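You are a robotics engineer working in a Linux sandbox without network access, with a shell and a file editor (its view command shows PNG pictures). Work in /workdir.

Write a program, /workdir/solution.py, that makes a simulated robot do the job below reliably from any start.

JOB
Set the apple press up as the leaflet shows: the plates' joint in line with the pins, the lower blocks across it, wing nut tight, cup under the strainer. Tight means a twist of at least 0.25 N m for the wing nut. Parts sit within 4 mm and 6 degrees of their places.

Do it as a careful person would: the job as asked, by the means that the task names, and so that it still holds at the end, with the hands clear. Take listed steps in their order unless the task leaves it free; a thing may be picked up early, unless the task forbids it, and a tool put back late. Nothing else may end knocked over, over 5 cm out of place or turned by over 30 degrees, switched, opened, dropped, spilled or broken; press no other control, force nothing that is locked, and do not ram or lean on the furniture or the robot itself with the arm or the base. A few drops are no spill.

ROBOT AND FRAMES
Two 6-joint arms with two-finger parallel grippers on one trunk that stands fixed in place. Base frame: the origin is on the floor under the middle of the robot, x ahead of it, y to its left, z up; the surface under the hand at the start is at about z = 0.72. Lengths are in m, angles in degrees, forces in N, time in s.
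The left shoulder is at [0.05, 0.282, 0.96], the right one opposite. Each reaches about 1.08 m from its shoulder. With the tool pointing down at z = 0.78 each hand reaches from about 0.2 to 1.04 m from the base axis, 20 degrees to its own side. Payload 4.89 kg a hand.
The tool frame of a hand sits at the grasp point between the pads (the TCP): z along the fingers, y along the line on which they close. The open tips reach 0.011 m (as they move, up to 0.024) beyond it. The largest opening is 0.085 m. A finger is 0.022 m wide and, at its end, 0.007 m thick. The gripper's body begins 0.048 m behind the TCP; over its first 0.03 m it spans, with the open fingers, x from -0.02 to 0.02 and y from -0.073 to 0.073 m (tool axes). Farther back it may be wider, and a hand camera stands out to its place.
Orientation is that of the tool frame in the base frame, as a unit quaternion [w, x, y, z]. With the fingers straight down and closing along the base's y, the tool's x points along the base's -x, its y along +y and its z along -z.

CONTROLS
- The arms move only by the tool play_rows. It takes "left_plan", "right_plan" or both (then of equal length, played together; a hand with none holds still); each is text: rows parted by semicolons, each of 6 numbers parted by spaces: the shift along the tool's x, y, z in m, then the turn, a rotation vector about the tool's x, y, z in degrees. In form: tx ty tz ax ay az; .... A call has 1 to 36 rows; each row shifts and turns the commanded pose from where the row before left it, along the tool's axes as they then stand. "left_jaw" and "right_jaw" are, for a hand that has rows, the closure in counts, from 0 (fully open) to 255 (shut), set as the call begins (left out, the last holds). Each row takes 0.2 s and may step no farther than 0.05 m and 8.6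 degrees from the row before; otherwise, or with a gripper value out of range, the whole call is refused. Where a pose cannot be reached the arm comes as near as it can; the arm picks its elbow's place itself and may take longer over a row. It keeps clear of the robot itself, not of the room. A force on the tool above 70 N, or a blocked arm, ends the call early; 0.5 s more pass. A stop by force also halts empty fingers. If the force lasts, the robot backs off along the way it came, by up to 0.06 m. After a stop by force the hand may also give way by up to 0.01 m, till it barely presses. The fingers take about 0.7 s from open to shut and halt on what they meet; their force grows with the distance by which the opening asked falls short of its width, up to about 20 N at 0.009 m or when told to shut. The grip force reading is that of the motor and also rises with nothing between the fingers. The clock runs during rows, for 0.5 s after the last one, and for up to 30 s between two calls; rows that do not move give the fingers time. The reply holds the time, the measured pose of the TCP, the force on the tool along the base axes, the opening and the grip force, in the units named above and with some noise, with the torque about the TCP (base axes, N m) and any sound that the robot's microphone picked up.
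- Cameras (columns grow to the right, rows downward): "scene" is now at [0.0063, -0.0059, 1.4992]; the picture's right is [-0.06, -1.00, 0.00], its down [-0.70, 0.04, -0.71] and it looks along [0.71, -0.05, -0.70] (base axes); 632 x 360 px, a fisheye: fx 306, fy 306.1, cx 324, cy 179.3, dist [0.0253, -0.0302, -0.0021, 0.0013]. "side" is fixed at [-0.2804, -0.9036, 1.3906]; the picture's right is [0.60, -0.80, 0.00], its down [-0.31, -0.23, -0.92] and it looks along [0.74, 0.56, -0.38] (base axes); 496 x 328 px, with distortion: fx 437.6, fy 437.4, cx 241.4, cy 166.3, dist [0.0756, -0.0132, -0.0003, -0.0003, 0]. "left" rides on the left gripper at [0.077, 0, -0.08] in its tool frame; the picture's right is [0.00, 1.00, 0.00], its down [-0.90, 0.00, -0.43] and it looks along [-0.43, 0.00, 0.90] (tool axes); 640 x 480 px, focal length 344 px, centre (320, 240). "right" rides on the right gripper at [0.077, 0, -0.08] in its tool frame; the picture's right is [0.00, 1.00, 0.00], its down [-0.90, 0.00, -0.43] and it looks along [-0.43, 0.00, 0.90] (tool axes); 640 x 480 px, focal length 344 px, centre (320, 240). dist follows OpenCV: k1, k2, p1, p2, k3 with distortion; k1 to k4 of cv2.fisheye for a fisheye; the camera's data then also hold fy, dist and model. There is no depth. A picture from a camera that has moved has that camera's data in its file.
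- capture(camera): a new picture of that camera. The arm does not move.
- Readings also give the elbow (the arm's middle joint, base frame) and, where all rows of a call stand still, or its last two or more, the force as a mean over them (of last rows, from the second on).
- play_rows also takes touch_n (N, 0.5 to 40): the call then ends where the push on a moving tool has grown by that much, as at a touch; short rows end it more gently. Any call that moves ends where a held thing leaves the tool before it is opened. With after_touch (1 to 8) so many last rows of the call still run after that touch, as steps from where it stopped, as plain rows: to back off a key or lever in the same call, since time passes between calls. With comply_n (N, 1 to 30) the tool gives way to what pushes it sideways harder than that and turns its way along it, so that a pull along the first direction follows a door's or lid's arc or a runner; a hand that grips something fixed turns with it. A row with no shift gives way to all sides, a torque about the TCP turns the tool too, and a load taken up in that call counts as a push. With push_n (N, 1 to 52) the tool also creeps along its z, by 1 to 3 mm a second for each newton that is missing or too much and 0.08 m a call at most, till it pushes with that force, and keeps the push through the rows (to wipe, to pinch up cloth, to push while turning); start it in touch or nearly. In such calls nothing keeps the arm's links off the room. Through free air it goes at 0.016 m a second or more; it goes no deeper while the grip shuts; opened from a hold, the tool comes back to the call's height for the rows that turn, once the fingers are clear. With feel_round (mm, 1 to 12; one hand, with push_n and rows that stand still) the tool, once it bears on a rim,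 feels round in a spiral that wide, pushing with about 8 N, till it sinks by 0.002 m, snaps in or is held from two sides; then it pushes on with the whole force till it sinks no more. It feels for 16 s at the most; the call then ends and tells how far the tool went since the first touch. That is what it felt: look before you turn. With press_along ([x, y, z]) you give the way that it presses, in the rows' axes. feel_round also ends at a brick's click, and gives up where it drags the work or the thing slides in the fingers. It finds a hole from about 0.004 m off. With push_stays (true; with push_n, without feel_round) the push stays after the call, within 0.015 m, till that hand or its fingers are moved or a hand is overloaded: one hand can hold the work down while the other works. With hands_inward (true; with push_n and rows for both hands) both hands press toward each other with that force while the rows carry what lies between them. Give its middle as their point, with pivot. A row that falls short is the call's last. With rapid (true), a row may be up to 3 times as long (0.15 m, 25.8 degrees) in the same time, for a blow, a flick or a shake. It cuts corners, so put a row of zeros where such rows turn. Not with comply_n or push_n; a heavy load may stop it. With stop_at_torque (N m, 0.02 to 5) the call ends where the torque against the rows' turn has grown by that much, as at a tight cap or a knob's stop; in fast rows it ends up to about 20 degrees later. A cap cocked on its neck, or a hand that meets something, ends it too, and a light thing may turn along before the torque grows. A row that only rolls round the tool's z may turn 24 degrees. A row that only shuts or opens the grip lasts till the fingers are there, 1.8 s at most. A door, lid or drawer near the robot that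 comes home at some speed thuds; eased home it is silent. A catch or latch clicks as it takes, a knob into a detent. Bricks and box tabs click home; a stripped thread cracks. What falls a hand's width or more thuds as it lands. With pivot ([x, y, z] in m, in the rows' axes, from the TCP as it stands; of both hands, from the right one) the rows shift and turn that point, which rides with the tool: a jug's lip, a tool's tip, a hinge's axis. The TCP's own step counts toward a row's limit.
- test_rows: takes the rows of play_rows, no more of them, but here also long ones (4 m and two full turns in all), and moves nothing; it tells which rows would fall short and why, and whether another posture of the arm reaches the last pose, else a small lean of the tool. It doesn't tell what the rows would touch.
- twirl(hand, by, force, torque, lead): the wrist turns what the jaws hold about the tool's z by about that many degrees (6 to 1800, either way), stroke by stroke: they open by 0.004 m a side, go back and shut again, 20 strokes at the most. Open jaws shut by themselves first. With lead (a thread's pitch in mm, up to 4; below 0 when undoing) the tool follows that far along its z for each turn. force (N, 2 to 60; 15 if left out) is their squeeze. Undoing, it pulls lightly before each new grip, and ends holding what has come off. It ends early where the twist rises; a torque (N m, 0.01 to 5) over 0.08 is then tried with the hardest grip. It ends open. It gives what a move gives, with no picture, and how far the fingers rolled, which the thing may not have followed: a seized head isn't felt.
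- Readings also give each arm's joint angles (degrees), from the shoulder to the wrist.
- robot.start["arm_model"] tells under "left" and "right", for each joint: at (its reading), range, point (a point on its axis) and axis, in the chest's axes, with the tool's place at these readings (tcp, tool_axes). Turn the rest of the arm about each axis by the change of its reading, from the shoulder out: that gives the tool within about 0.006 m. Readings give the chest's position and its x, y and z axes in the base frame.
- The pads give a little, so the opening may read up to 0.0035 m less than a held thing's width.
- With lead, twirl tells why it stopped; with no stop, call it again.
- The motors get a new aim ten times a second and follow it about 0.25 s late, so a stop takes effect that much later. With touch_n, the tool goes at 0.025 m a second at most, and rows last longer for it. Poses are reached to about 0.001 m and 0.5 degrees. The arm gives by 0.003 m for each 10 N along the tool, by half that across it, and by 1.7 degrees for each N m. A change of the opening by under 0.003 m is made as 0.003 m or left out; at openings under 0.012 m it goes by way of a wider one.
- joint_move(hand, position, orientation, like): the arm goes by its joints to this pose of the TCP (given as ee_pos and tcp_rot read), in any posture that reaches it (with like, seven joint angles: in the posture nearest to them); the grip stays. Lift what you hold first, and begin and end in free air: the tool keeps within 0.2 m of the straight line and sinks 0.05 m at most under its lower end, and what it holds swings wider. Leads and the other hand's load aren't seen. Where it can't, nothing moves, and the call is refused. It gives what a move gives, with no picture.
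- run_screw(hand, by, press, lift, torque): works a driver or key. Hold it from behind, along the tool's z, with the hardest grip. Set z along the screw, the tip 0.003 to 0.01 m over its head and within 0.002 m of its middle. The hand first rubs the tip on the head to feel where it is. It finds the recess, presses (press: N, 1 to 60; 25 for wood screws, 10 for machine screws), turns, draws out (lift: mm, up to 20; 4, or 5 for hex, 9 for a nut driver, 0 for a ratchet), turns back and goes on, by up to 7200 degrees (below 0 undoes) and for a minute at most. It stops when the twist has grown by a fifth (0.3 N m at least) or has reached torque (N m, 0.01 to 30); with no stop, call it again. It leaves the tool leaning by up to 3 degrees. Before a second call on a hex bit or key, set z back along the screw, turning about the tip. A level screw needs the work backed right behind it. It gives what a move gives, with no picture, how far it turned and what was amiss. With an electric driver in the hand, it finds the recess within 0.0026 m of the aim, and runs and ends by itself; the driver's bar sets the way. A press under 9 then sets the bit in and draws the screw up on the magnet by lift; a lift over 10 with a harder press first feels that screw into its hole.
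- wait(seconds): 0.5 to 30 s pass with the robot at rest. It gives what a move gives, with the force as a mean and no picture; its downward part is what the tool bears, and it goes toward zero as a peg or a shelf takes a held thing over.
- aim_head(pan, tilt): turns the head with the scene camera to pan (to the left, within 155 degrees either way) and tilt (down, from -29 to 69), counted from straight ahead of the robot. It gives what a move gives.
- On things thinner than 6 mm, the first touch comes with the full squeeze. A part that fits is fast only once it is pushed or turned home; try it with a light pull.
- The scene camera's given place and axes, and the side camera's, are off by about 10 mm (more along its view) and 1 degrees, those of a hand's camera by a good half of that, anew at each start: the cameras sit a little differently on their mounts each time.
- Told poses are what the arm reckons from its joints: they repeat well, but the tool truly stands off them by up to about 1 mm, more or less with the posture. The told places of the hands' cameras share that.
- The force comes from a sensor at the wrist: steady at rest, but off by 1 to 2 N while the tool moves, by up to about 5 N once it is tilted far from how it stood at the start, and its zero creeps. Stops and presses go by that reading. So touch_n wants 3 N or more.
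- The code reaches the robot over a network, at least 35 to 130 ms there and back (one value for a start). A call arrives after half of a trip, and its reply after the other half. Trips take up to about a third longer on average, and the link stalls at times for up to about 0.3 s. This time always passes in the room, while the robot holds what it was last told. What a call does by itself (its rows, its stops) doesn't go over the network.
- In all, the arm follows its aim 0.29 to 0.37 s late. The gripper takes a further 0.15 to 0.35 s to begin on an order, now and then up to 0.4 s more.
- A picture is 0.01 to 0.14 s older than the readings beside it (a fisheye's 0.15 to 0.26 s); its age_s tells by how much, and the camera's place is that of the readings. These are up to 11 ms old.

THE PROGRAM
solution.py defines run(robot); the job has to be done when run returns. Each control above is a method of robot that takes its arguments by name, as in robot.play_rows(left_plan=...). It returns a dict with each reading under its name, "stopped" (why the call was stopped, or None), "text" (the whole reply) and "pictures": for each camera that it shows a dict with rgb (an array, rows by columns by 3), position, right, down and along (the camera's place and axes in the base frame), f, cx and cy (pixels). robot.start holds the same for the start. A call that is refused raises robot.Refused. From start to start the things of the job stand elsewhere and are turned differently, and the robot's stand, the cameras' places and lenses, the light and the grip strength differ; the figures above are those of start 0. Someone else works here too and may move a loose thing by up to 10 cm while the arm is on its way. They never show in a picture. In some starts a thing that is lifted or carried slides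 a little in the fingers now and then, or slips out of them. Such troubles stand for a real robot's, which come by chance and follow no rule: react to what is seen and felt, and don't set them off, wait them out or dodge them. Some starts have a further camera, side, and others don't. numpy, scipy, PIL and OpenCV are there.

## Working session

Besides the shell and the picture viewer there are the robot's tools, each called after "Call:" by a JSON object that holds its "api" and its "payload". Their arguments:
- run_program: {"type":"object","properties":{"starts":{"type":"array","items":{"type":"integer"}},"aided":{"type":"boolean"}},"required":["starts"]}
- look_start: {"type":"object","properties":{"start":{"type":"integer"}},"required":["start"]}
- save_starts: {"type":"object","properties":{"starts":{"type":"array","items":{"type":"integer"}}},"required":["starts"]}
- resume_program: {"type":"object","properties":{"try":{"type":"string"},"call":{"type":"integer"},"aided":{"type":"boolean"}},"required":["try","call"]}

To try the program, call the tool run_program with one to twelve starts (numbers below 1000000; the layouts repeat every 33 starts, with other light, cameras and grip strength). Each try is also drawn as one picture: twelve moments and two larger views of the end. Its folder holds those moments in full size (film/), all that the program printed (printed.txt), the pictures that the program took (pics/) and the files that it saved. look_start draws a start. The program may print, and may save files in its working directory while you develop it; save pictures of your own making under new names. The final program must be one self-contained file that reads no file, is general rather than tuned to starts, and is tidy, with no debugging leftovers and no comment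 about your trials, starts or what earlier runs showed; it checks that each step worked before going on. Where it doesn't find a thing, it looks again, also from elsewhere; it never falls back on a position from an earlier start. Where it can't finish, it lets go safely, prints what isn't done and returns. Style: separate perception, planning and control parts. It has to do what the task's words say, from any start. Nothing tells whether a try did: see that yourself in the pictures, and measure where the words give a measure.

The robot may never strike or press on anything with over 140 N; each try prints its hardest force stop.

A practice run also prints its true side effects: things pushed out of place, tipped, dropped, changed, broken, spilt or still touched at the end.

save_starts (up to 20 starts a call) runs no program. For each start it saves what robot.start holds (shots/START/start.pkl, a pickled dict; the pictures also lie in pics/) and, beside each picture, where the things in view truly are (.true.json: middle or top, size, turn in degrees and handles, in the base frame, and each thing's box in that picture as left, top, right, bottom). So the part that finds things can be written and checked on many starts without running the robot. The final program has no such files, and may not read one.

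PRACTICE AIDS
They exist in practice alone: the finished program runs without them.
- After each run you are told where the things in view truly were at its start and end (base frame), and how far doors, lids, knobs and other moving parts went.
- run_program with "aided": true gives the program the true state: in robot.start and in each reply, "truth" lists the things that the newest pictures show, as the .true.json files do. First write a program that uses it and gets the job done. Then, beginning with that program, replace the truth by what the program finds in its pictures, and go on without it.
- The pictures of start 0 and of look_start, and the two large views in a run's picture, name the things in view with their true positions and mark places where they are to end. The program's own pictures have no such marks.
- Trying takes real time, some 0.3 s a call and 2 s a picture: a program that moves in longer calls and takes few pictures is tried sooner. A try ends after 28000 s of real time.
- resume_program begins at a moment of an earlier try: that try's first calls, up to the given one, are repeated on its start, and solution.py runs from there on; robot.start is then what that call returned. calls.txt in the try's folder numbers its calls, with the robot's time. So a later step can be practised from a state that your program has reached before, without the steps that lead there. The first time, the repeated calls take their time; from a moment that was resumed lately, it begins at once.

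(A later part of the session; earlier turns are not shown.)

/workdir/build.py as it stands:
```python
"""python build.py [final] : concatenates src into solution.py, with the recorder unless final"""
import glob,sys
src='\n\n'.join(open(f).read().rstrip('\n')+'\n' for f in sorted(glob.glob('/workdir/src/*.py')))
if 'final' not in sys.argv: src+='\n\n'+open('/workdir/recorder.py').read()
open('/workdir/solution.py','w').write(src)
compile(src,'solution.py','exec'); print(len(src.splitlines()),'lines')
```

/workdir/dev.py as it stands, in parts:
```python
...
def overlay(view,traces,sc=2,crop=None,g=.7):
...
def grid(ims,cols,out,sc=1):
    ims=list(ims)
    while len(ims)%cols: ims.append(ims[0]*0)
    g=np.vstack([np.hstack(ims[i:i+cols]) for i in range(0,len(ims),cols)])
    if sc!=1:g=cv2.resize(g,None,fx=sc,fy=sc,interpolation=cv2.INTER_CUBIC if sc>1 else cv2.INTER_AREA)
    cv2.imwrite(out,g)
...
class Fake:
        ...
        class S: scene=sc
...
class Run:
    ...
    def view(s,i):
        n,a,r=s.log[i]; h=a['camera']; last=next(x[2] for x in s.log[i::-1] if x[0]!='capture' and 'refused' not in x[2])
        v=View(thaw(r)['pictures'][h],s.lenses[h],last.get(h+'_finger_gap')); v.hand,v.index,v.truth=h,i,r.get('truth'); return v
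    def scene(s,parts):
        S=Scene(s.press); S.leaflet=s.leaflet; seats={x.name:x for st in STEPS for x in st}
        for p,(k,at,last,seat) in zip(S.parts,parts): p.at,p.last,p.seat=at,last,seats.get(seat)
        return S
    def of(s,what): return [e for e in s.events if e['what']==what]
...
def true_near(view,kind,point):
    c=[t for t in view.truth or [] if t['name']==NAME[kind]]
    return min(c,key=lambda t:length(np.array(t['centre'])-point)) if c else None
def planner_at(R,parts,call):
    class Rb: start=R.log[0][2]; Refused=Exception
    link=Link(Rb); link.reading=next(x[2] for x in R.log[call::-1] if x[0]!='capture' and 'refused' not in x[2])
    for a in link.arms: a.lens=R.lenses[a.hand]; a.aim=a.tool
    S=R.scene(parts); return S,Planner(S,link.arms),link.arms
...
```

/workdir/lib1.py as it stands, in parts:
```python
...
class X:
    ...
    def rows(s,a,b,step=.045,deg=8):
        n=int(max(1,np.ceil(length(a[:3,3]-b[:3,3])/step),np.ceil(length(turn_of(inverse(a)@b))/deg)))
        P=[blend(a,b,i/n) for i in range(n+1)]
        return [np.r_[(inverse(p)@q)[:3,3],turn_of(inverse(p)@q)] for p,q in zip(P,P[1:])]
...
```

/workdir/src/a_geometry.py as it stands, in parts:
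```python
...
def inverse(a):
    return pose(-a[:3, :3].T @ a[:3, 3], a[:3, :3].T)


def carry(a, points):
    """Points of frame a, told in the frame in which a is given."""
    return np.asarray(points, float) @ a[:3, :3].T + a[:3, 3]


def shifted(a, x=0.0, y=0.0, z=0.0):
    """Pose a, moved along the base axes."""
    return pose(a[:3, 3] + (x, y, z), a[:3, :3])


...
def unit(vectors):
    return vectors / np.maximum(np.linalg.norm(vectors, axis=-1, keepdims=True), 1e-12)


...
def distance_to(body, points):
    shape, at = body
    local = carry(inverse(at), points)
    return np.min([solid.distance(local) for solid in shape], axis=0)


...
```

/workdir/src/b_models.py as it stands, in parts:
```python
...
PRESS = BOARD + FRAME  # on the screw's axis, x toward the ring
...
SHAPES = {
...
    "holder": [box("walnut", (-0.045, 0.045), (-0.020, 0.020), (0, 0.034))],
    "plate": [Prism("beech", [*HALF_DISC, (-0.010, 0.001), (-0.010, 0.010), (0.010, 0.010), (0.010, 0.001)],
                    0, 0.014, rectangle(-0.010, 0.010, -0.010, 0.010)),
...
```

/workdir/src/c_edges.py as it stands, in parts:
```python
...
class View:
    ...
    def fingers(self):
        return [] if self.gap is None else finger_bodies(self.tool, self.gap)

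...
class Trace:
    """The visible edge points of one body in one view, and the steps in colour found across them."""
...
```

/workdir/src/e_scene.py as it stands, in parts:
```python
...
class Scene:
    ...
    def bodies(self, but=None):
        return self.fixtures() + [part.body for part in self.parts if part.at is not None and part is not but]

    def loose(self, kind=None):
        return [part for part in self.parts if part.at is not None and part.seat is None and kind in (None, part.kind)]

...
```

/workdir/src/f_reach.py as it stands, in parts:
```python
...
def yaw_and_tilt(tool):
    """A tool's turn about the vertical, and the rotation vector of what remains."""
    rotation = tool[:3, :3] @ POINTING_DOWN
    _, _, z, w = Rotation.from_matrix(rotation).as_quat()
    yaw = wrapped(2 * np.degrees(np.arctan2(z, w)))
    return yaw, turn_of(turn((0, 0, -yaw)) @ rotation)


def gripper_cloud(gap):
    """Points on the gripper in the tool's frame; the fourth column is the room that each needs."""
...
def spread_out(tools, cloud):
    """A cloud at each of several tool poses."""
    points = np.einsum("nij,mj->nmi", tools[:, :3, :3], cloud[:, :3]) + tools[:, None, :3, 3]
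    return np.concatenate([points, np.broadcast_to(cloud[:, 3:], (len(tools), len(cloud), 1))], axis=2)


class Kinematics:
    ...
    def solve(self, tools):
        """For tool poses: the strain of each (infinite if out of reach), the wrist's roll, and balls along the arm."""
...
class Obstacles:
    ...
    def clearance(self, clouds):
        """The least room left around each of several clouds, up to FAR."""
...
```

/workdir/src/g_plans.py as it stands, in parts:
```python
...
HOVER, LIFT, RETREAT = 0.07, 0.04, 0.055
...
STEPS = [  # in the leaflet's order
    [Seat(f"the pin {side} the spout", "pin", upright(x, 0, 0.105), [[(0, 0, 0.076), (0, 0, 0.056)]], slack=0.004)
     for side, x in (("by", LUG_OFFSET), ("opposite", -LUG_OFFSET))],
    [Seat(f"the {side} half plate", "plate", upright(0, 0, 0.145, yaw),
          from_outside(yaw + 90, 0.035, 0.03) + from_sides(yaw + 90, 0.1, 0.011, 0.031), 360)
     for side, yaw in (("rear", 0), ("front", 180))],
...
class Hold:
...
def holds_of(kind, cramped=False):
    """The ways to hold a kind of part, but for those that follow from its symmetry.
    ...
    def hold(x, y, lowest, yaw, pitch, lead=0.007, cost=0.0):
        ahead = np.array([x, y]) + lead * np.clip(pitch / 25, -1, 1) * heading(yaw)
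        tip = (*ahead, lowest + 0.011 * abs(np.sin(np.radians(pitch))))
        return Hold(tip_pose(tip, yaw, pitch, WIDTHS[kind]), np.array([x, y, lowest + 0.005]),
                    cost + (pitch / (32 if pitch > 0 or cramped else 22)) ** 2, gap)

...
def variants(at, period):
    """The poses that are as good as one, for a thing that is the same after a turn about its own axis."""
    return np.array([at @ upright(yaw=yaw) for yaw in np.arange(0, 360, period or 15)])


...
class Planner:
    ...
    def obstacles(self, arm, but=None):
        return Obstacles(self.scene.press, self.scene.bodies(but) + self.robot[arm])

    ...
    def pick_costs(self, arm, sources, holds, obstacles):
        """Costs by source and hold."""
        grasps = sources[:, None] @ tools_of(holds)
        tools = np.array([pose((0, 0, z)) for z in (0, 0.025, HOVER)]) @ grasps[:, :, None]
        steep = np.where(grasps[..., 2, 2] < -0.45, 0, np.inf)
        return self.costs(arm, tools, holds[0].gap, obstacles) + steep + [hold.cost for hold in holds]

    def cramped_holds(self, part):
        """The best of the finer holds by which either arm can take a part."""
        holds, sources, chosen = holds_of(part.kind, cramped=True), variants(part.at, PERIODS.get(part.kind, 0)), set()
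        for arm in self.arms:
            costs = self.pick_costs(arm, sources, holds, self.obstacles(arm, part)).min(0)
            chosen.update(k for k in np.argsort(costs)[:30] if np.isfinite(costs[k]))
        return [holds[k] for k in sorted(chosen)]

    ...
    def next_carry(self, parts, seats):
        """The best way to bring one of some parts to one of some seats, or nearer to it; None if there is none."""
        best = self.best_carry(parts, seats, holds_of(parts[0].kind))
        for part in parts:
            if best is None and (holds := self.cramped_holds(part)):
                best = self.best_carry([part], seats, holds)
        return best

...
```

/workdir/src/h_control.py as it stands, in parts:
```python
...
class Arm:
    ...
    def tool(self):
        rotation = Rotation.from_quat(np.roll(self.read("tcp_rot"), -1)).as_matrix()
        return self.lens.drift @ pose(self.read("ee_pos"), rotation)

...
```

View /workdir/tmp/a.png

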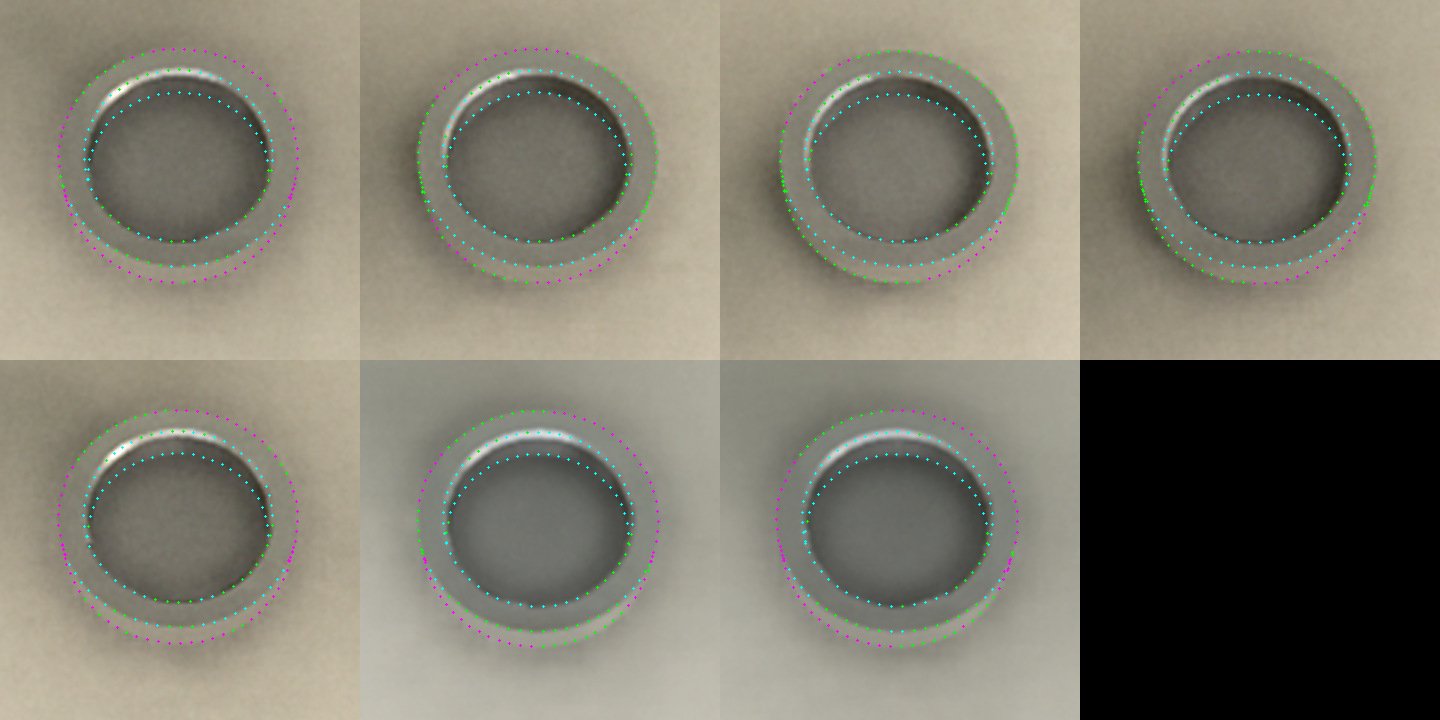

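```bash
cd /workdir && sed -n '/^\[23[0-9]\]/,/^\[28[0-9]\]/p' runs/022_start22/debug.txt | cut -c1-170; sed -n '/^\[14[0-9]\]/,/^\[18[0-9]\]/p' runs/022_start28/debug.txt | cut -c1-170; grep -h "seat" runs/022_*/debug.txt | awk '{print $3,$NF}' | tr -d ']' | sort -k2 -n | awk '{printf "%s%s ", ($1=="True"?"":"f"), $2}'; python - <<'EOF'
import sys; sys.path.insert(0,'/workdir')
from dev import *
R=Run('022_start2')
for e in R.of('detect'):
    if e['call'] in(384,395,405,430): print(e['call'],[(e['parts'][k][0],e['parts'][k][1][:2,3].round(3),None if e['after'][k][1] is None else e['after'][k][1][:2,3].round(3)) for k in e['doubted']])
R=Run('022_start22'); ims=[]
for e in R.of('sight_held'):
    if e['index'] in (242,252,272):
        v=R.view(e['index']); S=R.scene(e['parts']); b=(SHAPES['block'],v.tool@e['result']); print(true_near(v,'block',b[1][:3,3]))
        ims.append(overlay(v,[Trace(v,v.image,v.camera,b,[b,*S.bodies(),*v.fingers()],2.5)],2,(500,700,320,230)))
grid(ims,3,'tmp/a.png')
EOF
```

```text
[230]    moved block [-0.3 -0.1 -0.3]
[242] held block [(0.3, [-0.1, 0.0, -0.0], [-0.0, 0.0, -0.0]), (0.52, [-1.8, 0.0, 2.5], [0.0, -0.1, -0.0])]
[249]    seat True [0.5 0.4 5.4]
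[252] held block [(0.52, [-0.1, -0.0, -0.0], [-0.0, -0.0, 0.0]), (0.49, [0.0, 0.0, 0.2], [0.0, -0.4, -0.0])]
[259]    seat True [-0.3 -0.1  4. ]
[262] held block [(0.49, [-0.1, 0.0, -0.0], [-0.0, -0.0, 0.0]), (0.62, [0.2, -0.0, -1.4], [0.0, 1.1, -0.0])]
[269]    seat True [0.5 0.  2.5]
[272] held block [(0.45, [-0.1, -0.0, -0.0], [-0.0, -0.0, 0.0]), (0.6, [0.2, -0.0, -1.3], [0.0, 1.1, -0.0])]
[279]    seat True [-0.1  0.2  2.3]
[283]    sits 0.69 0.92 [ 1.7 -0.4 -0. ] [0.  0.1 0.2]
[147] held plate [(0.57, [1.6, -0.2, 0.0], [0.0, -0.0, 1.5]), (0.66, [0.1, -0.2, 1.1], [-0.1, 0.3, -0.5])]
[154]    seat True [-0.  -0.4 16.2]
[159] held plate [(0.27, [0.0, -0.1, 0.0], [-0.0, 0.0, 0.1]), (0.68, [-1.3, 0.4, 0.5], [1.0, 4.6, 0.6])]
[166]    seat True [-0.  -0.7 16.6]
[169] held plate [(0.26, [0.2, -0.0, -0.0], [0.1, -0.0, 0.2]), (0.69, [-1.7, 0.6, -1.2], [2.0, 6.9, 1.3])]
[176]    seat True [ 0.5 -0.7  0.8]
[180]    sits 0.85 0.8 [-1.9  1.3 -0.6] [ 0.1  0.  -0.5]
-1.6 f-1.4 -1.3 -1.3 -1.2 -1.2 -1.2 f-1.1 f-1.1 -1.1 f-0.9 f-0.9 -0.8 -0.8 -0.8 -0.7 -0.7 f-0.6 f-0.6 f-0.6 -0.6 -0.6 -0.6 -0.6 -0.6 f-0.5 -0.5 -0.5 -0.5 -0.4 -0.4 -0.4 -0.4 -0.4 f-0.3 f-0.3 -0.3 -0.3 -0.3 -0.3 -0.3 -0.3 -0.3 f-0.2 -0.2 -0.2 -0.2 -0.2 -0.2 -0.2 -0.2 -0.2 -0.2 -0.2 -0.2 -0.2 -0.2 -0.2 -0.2 f-0.1 f-0.1 f-0.1 -0.1 -0.1 -0.1 -0.1 -0.1 -0.1 -0.1 f f f f f f f f f f f f f f           0.1 0.1 0.1 0.1 0.1 0.1 0.1 0.2 0.2 0.2 0.2 0.2 0.3 0.3 0.3 0.4 0.4 f0.5 0.5 0.5 0.5 f0.6 0.6 0.7 0.8 0.8 0.8 0.8 0.8 0.8 0.9 0.9 f1.1 1.1 1.1 1.2 1.3 1.3 1.4 f1.5 1.6 1.6 1.6 1.7 1.7 1.8 1.9 2.3 2.4 2.5 3.1 3.1 3.2 3.3 5.4 10.5 11.3 16.2 16.6 16.9 18.8 22.4 384 [('strainer', array([ 0.717, -0.491]), None)]
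395 [('strainer', array([ 0.72 , -0.488]), None)]
405 [('strainer', array([ 0.72 , -0.487]), None)]
430 [('strainer', array([ 0.712, -0.504]), None)]
{'name': 'oak block', 'centre': [0.635, 0.559, 0.934], 'size': [0.09, 0.022, 0.022], 'yaw': -45.0, 'tilt': 3, 'foot_top_z': [0.921, 0.948]}
{'name': 'oak block', 'centre': [0.636, 0.558, 0.933], 'size': [0.09, 0.022, 0.022], 'yaw': -45.0, 'tilt': 2, 'foot_top_z': [0.92, 0.946]}
{'name': 'oak block', 'centre': [0.636, 0.558, 0.933], 'size': [0.09, 0.022, 0.022], 'yaw': -45.0, 'tilt': 1, 'foot_top_z': [0.921, 0.945]}
```

View /workdir/tmp/a.png

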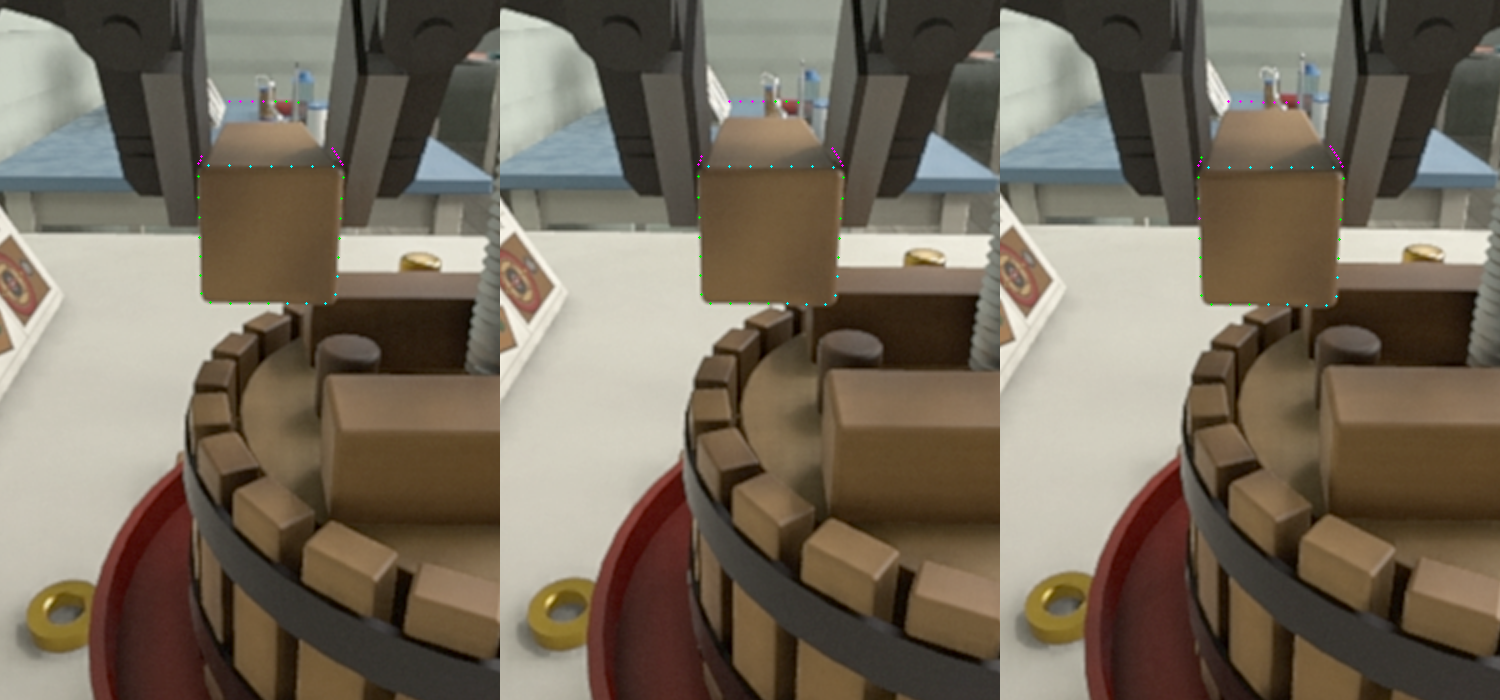

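```bash
cd /workdir && cat > tmp/b6.py <<'EOF'
import sys; sys.path.insert(0,'/workdir')
from dev import *
R=Run('022_start27'); e=R.events[-1]; S,P,arms=planner_at(R,e['after'],e['end'])
for a in arms: a.aim=P.homes[a]
for k in('plate','block'):
    for p in S.loose(k): p.at=None
d=S.loose('disc')[0]; print((inverse(S.press)@d.at)[:3,3].round(4))
t=time.time(); H=P.cramped_holds(d); print(len(H),time.time()-t)
c=P.next_carry([d],STEPS[4]); print(c and (c.seat.name,c.cost,c.arm.hand,yaw_and_tilt(c.source@c.hold.tool)))
holds=holds_of('disc',True); src=variants(d.at,0); a=arms[0]
c0=P.pick_costs(a,src,holds,None); O=P.obstacles(a,d); rows=[]
cloud=gripper_cloud(holds[0].gap)
for i,k in zip(*np.nonzero(np.isfinite(c0))):
    g=src[i]@holds[k].tool; T=np.array([shifted(g,z=z) for z in(0,.025,HOVER)]); cl=spread_out(T,cloud).reshape(-1,4)
    dist=np.minimum(distance_to((PRESS,S.press),cl[:,:3]),cl[:,2]-.7207+.01*(cl[:,3]<.002)); j=(dist-cl[:,3]).argmin()
    rows.append((round((dist[j]-cl[j,3])*1e3,1),round(yaw_and_tilt(g)[0]),yaw_and_tilt(g)[1].round()[1],j//len(cloud),cloud[j%len(cloud)].round(3),carry(inverse(S.press),cl[j,:3]).round(3),c0[i,k].round(1)))
rows.sort(key=lambda r:-r[0]); [print(*r) for r in rows[:8]]
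pin=S.loose('pin')[0]; print('pin',(inverse(S.press)@pin.at).round(3))
EOF
python tmp/b6.py
```

```text
[-0.0372  0.1862 -0.0003]
0 0.3015482425689697
None
-5.5 130 60.0 1 [ 0.     0.069 -0.061  0.005] [-0.043  0.091  0.087] 6.4
-5.6 -30 -42.0 1 [ 0.082 -0.02  -0.119  0.006] [-0.093  0.047  0.093] 3.7
-6.3 -40 -48.0 1 [ 0.    -0.069 -0.061  0.005] [-0.02   0.099  0.097] 3.5
-6.3 -40 -48.0 1 [ 0.    -0.069 -0.061  0.005] [-0.02   0.099  0.1  ] 3.4
-6.3 -30 -42.0 0 [ 0.    -0.074 -0.075  0.005] [-0.002  0.099  0.088] 3.7
-6.3 140 48.0 1 [ 0.     0.069 -0.061  0.005] [-0.02   0.099  0.097] 4.4
-6.3 140 48.0 1 [ 0.     0.069 -0.061  0.005] [-0.02   0.099  0.1  ] 4.3
-6.4 -35 -42.0 0 [ 0.017 -0.045 -0.1    0.005] [-0.05   0.088  0.095] 4.0
pin [[-0.019 -0.975 -0.22  -0.134]
 [ 0.085 -0.221  0.972 -0.022]
 [-0.996 -0.     0.087  0.003]
 [ 0.     0.     0.     1.   ]]
```

```bash
cd /workdir && cat >> tmp/b6.py <<'EOF'
print()
for mode in('only','axis','out','back'):
    rows=[]
    for i,k in zip(*np.nonzero(np.isfinite(c0))):
        g=src[i]@holds[k].tool
        way={'only':np.zeros(3),'axis':-g[:3,2],'out':unit(np.r_[unit((g-S.press)[:2,3]),1]),'back':unit(np.r_[unit(-g[:2,2]),.4])}[mode]
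        T=np.array([shifted(g,*(z*way)) for z in(0,.025,.05,HOVER)]); st,_,balls=a.kinematics.solve(T)
        if not np.isfinite(st.max()): continue
        rows.append((round(O.clearance(spread_out(T,cloud)).min()*1e3,1),round(O.clearance(balls).min()*1e3,1),round(yaw_and_tilt(g)[0]),yaw_and_tilt(g)[1].round()[1],st.max().round(1)))
    rows.sort(key=lambda r:-min(r[:2])); print(mode,[tuple(map(float,r)) for r in rows[:4]])
EOF
python tmp/b6.py | tail -4; python - <<'EOF'
import sys; sys.path.insert(0,'/workdir')
from dev import *
R=Run('022_start27'); print([i for i,x in enumerate(R.log) if x[0]=='capture'])
EOF
```

```text
only [(-3.9, 7.0, -40.0, -48.0, 1.2), (-3.9, 7.0, 140.0, 48.0, 2.1), (-4.1, 6.9, 140.0, 48.0, 2.1), (-4.4, -4.0, 130.0, 60.0, 2.9)]
axis [(-6.6, 12.0, -50.0, -54.0, 1.9), (-6.6, 12.0, -45.0, -54.0, 1.1), (-6.6, 12.0, 130.0, 54.0, 2.7), (-6.6, 12.0, 135.0, 54.0, 2.0)]
out []
back [(-6.4, 12.0, -45.0, -54.0, 1.1), (-6.4, 12.0, 135.0, 54.0, 2.0), (-6.4, 12.0, 135.0, 54.0, 2.0), (-6.6, 12.0, -50.0, -54.0, 1.9)]
[3, 6, 9, 12, 15, 18, 21, 24, 27, 30, 34, 37, 40, 43, 46, 49, 52, 55, 58, 70, 73, 76, 85, 96]
```

View /workdir/runs/022_start27/film.png

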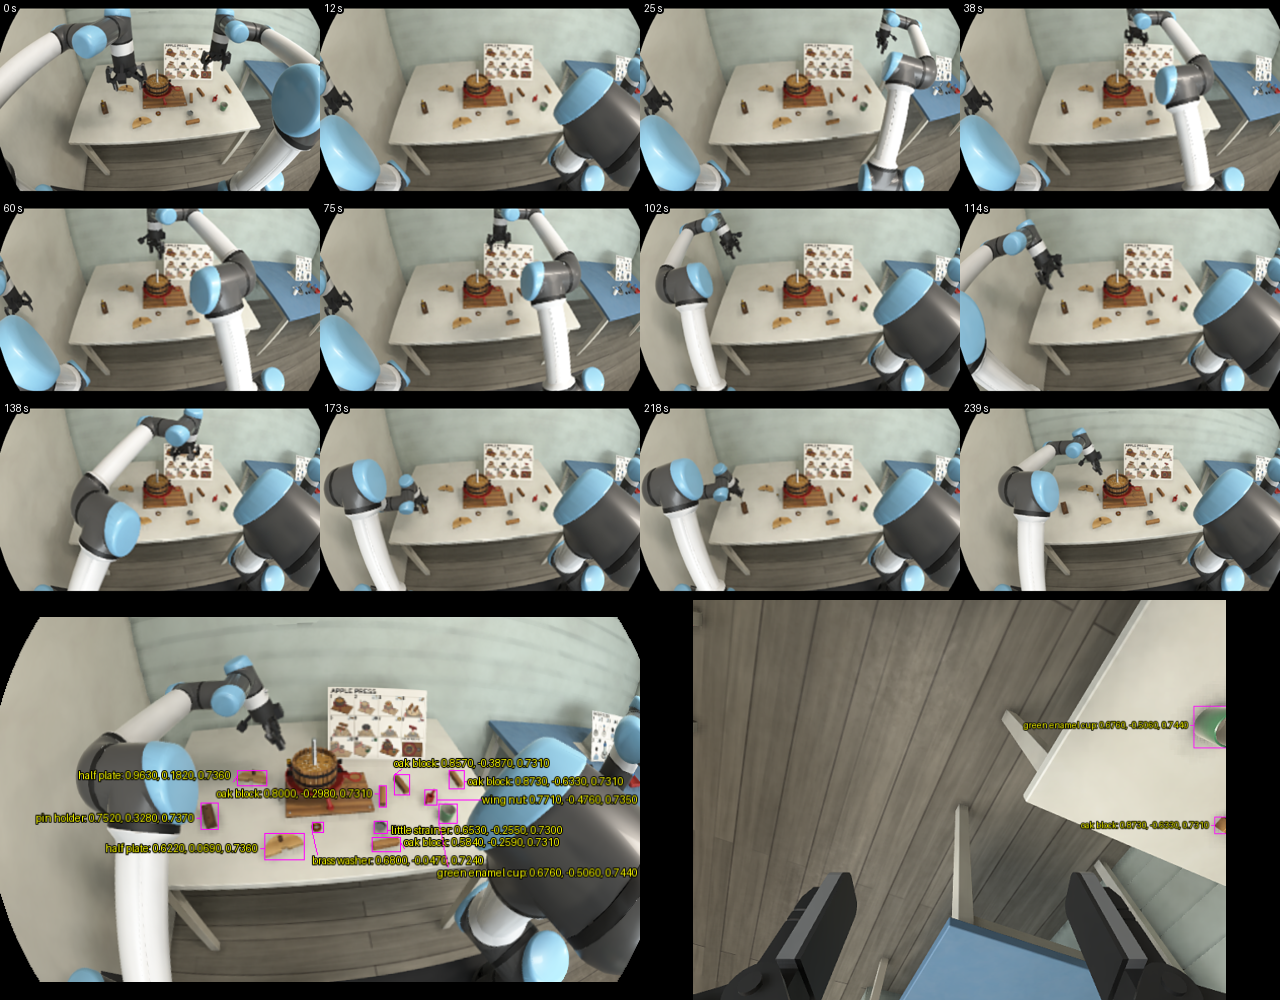

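```bash
cd /workdir; ls; wc -l src/*.py dev.py recorder.py build.py; cat src/a_geometry.py src/b_models.py
```

```text
__pycache__
ba.py
build.py
dev.py
lib0.py
lib1.py
mv.py
pics
recorder.py
runs
shots
solution.py
src
start0
tmp
   240 src/a_geometry.py
    90 src/b_models.py
   208 src/c_edges.py
   147 src/d_search.py
   230 src/e_scene.py
   208 src/f_reach.py
   368 src/g_plans.py
   136 src/h_control.py
   131 src/i_scout.py
   191 src/j_job.py
   183 dev.py
    59 recorder.py
     6 build.py
  2197 total
"""Sets up the apple press with two arms.

Sections: geometry, models of the things, perception, planning, control, the job.
Lengths are in metres, angles in degrees, poses are 4x4 matrices in the base frame.
"""
import itertools
from dataclasses import dataclass, field, replace
from functools import cache, cached_property

import cv2
import numpy as np
from scipy.ndimage import distance_transform_edt
from scipy.spatial.transform import Rotation

# =============================================================================
# Geometry
# =============================================================================


def turn(vector):
    """The rotation matrix of a rotation vector in degrees."""
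    return cv2.Rodrigues(np.radians(np.asarray(vector, float)))[0]


def turn_of(matrix):
    """The rotation vector, in degrees, of a rotation matrix or a pose."""
    return Rotation.from_matrix(matrix[:3, :3]).as_rotvec(degrees=True)


def pose(place=(0, 0, 0), rotation=(0, 0, 0)):
    """A pose from a place and a rotation matrix or rotation vector."""
    result = np.eye(4)
    result[:3, :3] = rotation if np.ndim(rotation) == 2 else turn(rotation)
    result[:3, 3] = place
    return result


def upright(x=0.0, y=0.0, z=0.0, yaw=0.0):
    return pose((x, y, z), (0, 0, yaw))


def inverse(a):
    return pose(-a[:3, :3].T @ a[:3, 3], a[:3, :3].T)


def carry(a, points):
    """Points of frame a, told in the frame in which a is given."""
    return np.asarray(points, float) @ a[:3, :3].T + a[:3, 3]


def shifted(a, x=0.0, y=0.0, z=0.0):
    """Pose a, moved along the base axes."""
    return pose(a[:3, 3] + (x, y, z), a[:3, :3])


def at_height(a, z):
    return shifted(a, z=z - a[2, 3])


def yaw_of(a):
    return float(np.degrees(np.arctan2(a[1, 0], a[0, 0])))


def lean_of(a):
    """The angle between the z axis of a pose and the vertical."""
    return float(np.degrees(np.arccos(np.clip(a[2, 2], -1, 1))))


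def wrapped(angle, period=360.0):
    return (angle + period / 2) % period - period / 2


def heading(angle):
    return np.stack([np.cos(np.radians(angle)), np.sin(np.radians(angle))], -1)


def bearing(vector):
    return np.degrees(np.arctan2(vector[..., 1], vector[..., 0]))


def length(vector):
    return float(np.linalg.norm(vector))


def unit(vectors):
    return vectors / np.maximum(np.linalg.norm(vectors, axis=-1, keepdims=True), 1e-12)


def apart(a, b):
    """The level distance between two poses."""
    return length(a[:2, 3] - b[:2, 3])


def blend(a, b, share):
    return pose(a[:3, 3] + share * (b[:3, 3] - a[:3, 3]),
                a[:3, :3] @ turn(share * turn_of(inverse(a) @ b)))


def line_edge(a, b, spacing):
    """Sample points and tangents of a straight edge."""
    a, b = np.asarray(a, float), np.asarray(b, float)
    count = max(1, round(length(b - a) / spacing))
    shares = (np.arange(count)[:, None] + 0.5) / count
    return a + shares * (b - a), np.tile(unit(b - a), (count, 1))


def circle_edge(at, radius, z, spacing):
    count = max(16, round(2 * np.pi * radius / spacing))
    angle = np.arange(count) * 2 * np.pi / count
    cos, sin, zero = np.cos(angle), np.sin(angle), np.zeros(count)
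    return np.c_[at[0] + radius * cos, at[1] + radius * sin, zero + z], np.c_[-sin, cos, zero]


def slab_span(start, step, low, high):
    """Where rays are between two values of one coordinate."""
    step = np.where(np.abs(step) < 1e-9, 1e-9, step)
    a, b = (low - start) / step, (high - start) / step
    return np.minimum(a, b), np.maximum(a, b)


def circle_span(start, rays, radius):
    """Where rays are inside an endless upright cylinder."""
    a = np.maximum(rays[:, 0] ** 2 + rays[:, 1] ** 2, 1e-12)
    b = rays[:, :2] @ start
    square = b * b - a * (start @ start - radius ** 2)
    root = np.sqrt(np.maximum(square, 0))
    return np.where(square > 0, (-b - root) / a, np.inf), np.where(square > 0, (root - b) / a, -np.inf)


def polygon_span(start, rays, corners):
    """Where rays are inside an endless upright prism on a convex, anticlockwise polygon."""
    sides = np.roll(corners, -1, 0) - corners
    normals = np.c_[sides[:, 1], -sides[:, 0]]
    rate = rays[:, :2] @ normals.T
    rate = np.where(np.abs(rate) < 1e-14, 1e-14, rate)
    reach = ((corners - start) * normals).sum(1) / rate
    return np.where(rate < 0, reach, -np.inf).max(1), np.where(rate > 0, reach, np.inf).min(1)


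def first_hit(outer, slab, hollow=None):
    enter, leave = np.maximum(outer[0], slab[0]), np.minimum(outer[1], slab[1])
    if hollow is not None:
        enter = np.where((enter >= hollow[0]) & (enter <= hollow[1]), hollow[1], enter)
    return np.where((enter < leave) & (enter > 0), enter, np.inf)


def extruded_distance(level, z, low, high):
    rise = np.maximum(low - z, z - high)
    return np.hypot(np.maximum(level, 0), np.maximum(rise, 0)) + np.minimum(np.maximum(level, rise), 0)


class Round:
    """An upright cylinder, with a bore if hole is given. A spacing of 0 hides its edges from fits."""

    def __init__(self, paint, radius, low, high, hole=0.0, at=(0, 0), spacing=0.003):
        self.paint, self.radius, self.low, self.high, self.hole = paint, radius, low, high, hole
        self.at, self.spacing = np.array(at, float), spacing
        self.hull = self.at + radius * heading(np.arange(0, 360, 22.5))
        self.rims = [circle_edge(at, r, z, spacing) for r in (radius, hole) for z in (high, low)
                     if r and spacing and (z == high or high - low > 0.001)]

    def edges(self, eye):
        toward = eye[:2] - self.at
        if not self.spacing or self.high - self.low < 0.004 or length(toward) <= self.radius:
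            return self.rims
        spread = np.degrees(np.arccos(self.radius / length(toward)))
        flanks = [self.at + self.radius * heading(bearing(toward) + s * spread) for s in (1, -1)]
        return self.rims + [line_edge((*p, self.low), (*p, self.high), self.spacing) for p in flanks]

    def hit(self, eye, rays):
        start = eye[:2] - self.at
        return first_hit(circle_span(start, rays, self.radius - 5e-5),
                         slab_span(eye[2], rays[:, 2], self.low, self.high),
                         circle_span(start, rays, self.hole) if self.hole else None)

    def distance(self, points):
        out = np.hypot(points[:, 0] - self.at[0], points[:, 1] - self.at[1])
        level = np.maximum(out - self.radius, self.hole - out) if self.hole > 0.02 else out - self.radius
        return extruded_distance(level, points[:, 2], self.low, self.high)


class Prism:
    """An upright prism on an anticlockwise polygon; notch is a convex cut out of its hull."""

    def __init__(self, paint, corners, low, high, notch=None, spacing=0.003):
        self.paint, self.low, self.high = paint, low, high
        self.corners = np.array(corners, float)
        self.hull = self.corners[cv2.convexHull(self.corners.astype(np.float32), returnPoints=False)[:, 0]]
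        self.notch = None if notch is None else np.array(notch, float)
        self.rims = []
        if spacing:
            before, after = np.roll(self.corners, 1, 0), np.roll(self.corners, -1, 0)
            for a, b, c in zip(before, self.corners, after):
                self.rims += [line_edge((*b, z), (*c, z), spacing) for z in (high, low)]
                if unit(b - a) @ unit(c - b) < 0.7:
                    self.rims.append(line_edge((*b, low), (*b, high), spacing))

    def edges(self, eye):
        return self.rims

    def hit(self, eye, rays):
        return first_hit(polygon_span(eye[:2], rays, self.hull),
                         slab_span(eye[2], rays[:, 2], self.low, self.high),
                         None if self.notch is None else polygon_span(eye[:2], rays, self.notch))

    def distance(self, points):
        sides = np.roll(self.hull, -1, 0) - self.hull
        normals = unit(np.c_[sides[:, 1], -sides[:, 0]])
        level = (points[:, :2] @ normals.T - (self.hull * normals).sum(1)).max(1)
        return extruded_distance(level, points[:, 2], self.low, self.high)


def rectangle(x0, x1, y0, y1):
    return [(x0, y0), (x1, y0), (x1, y1), (x0, y1)]


def box(paint, x, y, z, spacing=0.003):
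    return Prism(paint, rectangle(*x, *y), *z, spacing=spacing)


def corners_of(shape):
    """Points on the upper and lower rims of all solids of a shape."""
    return np.vstack([np.c_[solid.hull, np.full(len(solid.hull), z)] for solid in shape for z in (solid.low, solid.high)])


def middle_of(shape):
    corners = corners_of(shape)
    return (corners.min(0) + corners.max(0)) / 2


def distance_to(body, points):
    shape, at = body
    local = carry(inverse(at), points)
    return np.min([solid.distance(local) for solid in shape], axis=0)


def lattice(*axes):
    return np.array(list(itertools.product(*axes)), float)


# =============================================================================
# Models of the things, each in its own frame with z = 0 at its foot
# =============================================================================

PAINTS = {  # colours as shares of the table's; None where they cannot be foretold
    "table": (1.0, 1.0, 1.0), "red": (0.67, 0.22, 0.2), "iron": (0.17, 0.17, 0.18),
    "oak": (0.67, 0.49, 0.33), "beech": (0.78, 0.61, 0.39), "walnut": (0.42, 0.3, 0.22),
    "green": (0.42, 0.58, 0.46), "pulp": (0.72, 0.54, 0.26),
    "ink": (0.3, 0.22, 0.15), "pad": (0.55, 0.56, 0.62), "rubber": (0.2, 0.2, 0.2),
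    "brass": None, "steel": None, "enamel": None, "paper": None, "print": None, "unknown": None,
}

LUG_OFFSET, RING_OFFSET, SCREW_TOP, THREAD_PITCH = 0.086, 0.143, 0.2485, 0.002
BOARD = [box("oak", (-0.110, 0.200), (-0.105, 0.105), (0, 0.010), 0.006),
         Round("ink", 0.0328, 0.010, 0.0105, 0.0312, (RING_OFFSET, 0), 0.005)]
FRAME = [
    *[Round("red", 0.009, 0.010, 0.087, at=0.096 * heading(a), spacing=0) for a in (60, 180, 300)],
    Round("red", 0.104, 0.0885, 0.1015, 0.100, spacing=0.006),
    Round("red", 0.101, 0.0865, 0.0905, spacing=0),
    box("red", (0.100, 0.120), (-0.013, 0.013), (0.0765, 0.0985), 0),
    Round("red", 0.024, 0.0755, 0.0805, 0.018, (RING_OFFSET, 0)),
    Round("oak", 0.0754, 0.0905, 0.1645, 0.067, spacing=0),
    Round("iron", 0.077, 0.1445, 0.1565, 0.0754, spacing=0.006),
    Round("iron", 0.077, 0.1055, 0.1175, 0.0754, spacing=0.006),
    Round("pulp", 0.067, 0.0905, 0.145, spacing=0),
    Round("steel", 0.0078, 0.145, 0.2435, spacing=0.004),
    Round("steel", 0.005, 0.2435, SCREW_TOP, spacing=0),
    *[Round("iron", 0.0073, z, z + 0.012, 0.004, (s * LUG_OFFSET, 0), 0.002) for s in (1, -1) for z in (0.1055, 0.1445)],
]
PRESS = BOARD + FRAME  # on the screw's axis, x toward the ring

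STAND = [Prism("paper", [(-0.097, 0), (0.097, 0), (0.06, 0.268), (0.057, 0.268)], -0.216, 0.216, spacing=0)]
DRAWINGS = [box("print", (x0 / 1000, x1 / 1000), (y0 / 1000, y1 / 1000), (0, 0.002), 0) for x0, x1, y0, y1 in (
    (-195, -115, 200, 255), (-85, -20, 200, 240), (15, 80, 200, 245), (120, 190, 190, 240),
    (-185, -120, 100, 150), (-85, -20, 100, 145), (20, 85, 100, 130), (125, 185, 100, 145),
    (-203, -125, 10, 70), (-100, -35, 15, 65), (20, 85, 20, 75), (108, 200, 15, 77))]


def leaflet_bodies(at):
    """The leaflet on its stand: x along its lower edge, y away from the reader."""
    return [(STAND, at @ pose(rotation=np.array([[0, 0, 1.0], [1, 0, 0], [0, 1, 0]]))),
            (DRAWINGS, at @ pose((0, -0.097, 0), (60, 0, 0)))]


KNOB_OFFSET = 0.038
HALF_DISC = [0.064 * heading(a) for a in np.linspace(0.9, 179.1, 25)]
SHAPES = {
    "pin": [Round("brass", 0.0069, 0.0517, 0.0656, spacing=0.0015), Round("steel", 0.003, 0.0012, 0.0515, spacing=0.002)],
    "holder": [box("walnut", (-0.045, 0.045), (-0.020, 0.020), (0, 0.034))],
    "plate": [Prism("beech", [*HALF_DISC, (-0.010, 0.001), (-0.010, 0.010), (0.010, 0.010), (0.010, 0.001)],
                    0, 0.014, rectangle(-0.010, 0.010, -0.010, 0.010)),
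              Round("walnut", 0.007, 0.014, 0.0316, at=(0, KNOB_OFFSET), spacing=0.002)],
    "block": [box("oak", (-0.0447, 0.0447), (-0.0107, 0.0107), (0, 0.0217))],
    "disc": [Round("iron", 0.045, 0, 0.006, 0.009), Round("iron", 0.019, 0.006, 0.018, 0.009, spacing=0.002)],
    "washer": [Round("brass", 0.017, 0, 0.0089, 0.0088, spacing=0.0015)],
    "nut": [Round("red", 0.016, 0, 0.024, 0.0075, spacing=0.002),
            box("red", (0.015, 0.0395), (-0.004, 0.004), (0.0085, 0.029), 0.002),
            box("red", (-0.0395, -0.015), (-0.004, 0.004), (0.0085, 0.029), 0.002)],
    "strainer": [Round("steel", 0.0215, 0.012, 0.021, 0.017, spacing=0.002), Round("steel", 0.014, 0, 0.012, spacing=0),
                 Round("steel", 0.018, 0.011, 0.012, spacing=0)],
    "cup": [Round("green", 0.0277, 0.0465, 0.0474, 0.0255, spacing=0.002),
            Round("enamel", 0.0266, 0.0012, 0.0465, 0.0255)],
}
COUNTS = {"holder": 1, "pin": 2, "plate": 2, "block": 4, "disc": 1, "washer": 1, "nut": 1, "strainer": 1, "cup": 1}
PERIODS = {"holder": 180, "plate": 360, "block": 180, "nut": 180}  # the turn after which a thing looks the same


def tip_reach(gap):
    """How far the finger tips stand out beyond the TCP at an opening."""
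    return float(np.sqrt(0.05715 ** 2 - (gap / 2 - 0.0051) ** 2) - 0.0322)


PAD_FACE = [(-0.011, -0.0375), (0.011, -0.0375), (0.011, -0.003), (0.009, 0), (-0.009, 0), (-0.011, -0.003)]
PAD = [Prism("rubber", PAD_FACE, 0, 0.0015, spacing=0.002), Prism("pad", PAD_FACE, 0.0015, 0.007, spacing=0.002)]
FINGER_BACK = [box("unknown", (-0.008, 0.008), (-0.040, -0.004), (0.007, 0.017), 0),
               box("unknown", (-0.016, 0.016), (-0.070, -0.036), (0.003, 0.022), 0),
               box("unknown", (-0.022, 0.022), (-0.110, -0.046), (0.018, 0.060), 0),
               box("unknown", (-0.022, 0.022), (-0.110, -0.060), (-0.012, 0.018), 0)]


def finger_poses(tool, gap):
    """The frames of both fingers: at the tip, y along the finger, z outward from the pad's face."""
    return [tool @ pose((0, s * (gap / 2 + 0.0003), tip_reach(gap)), np.array([[-s, 0, 0], [0, 0, s], [0, 1, 0]], float))
            for s in (1, -1)]


def finger_bodies(tool, gap):
    return [(shape, at) for at in finger_poses(tool, gap) for shape in (PAD, FINGER_BACK)]
```

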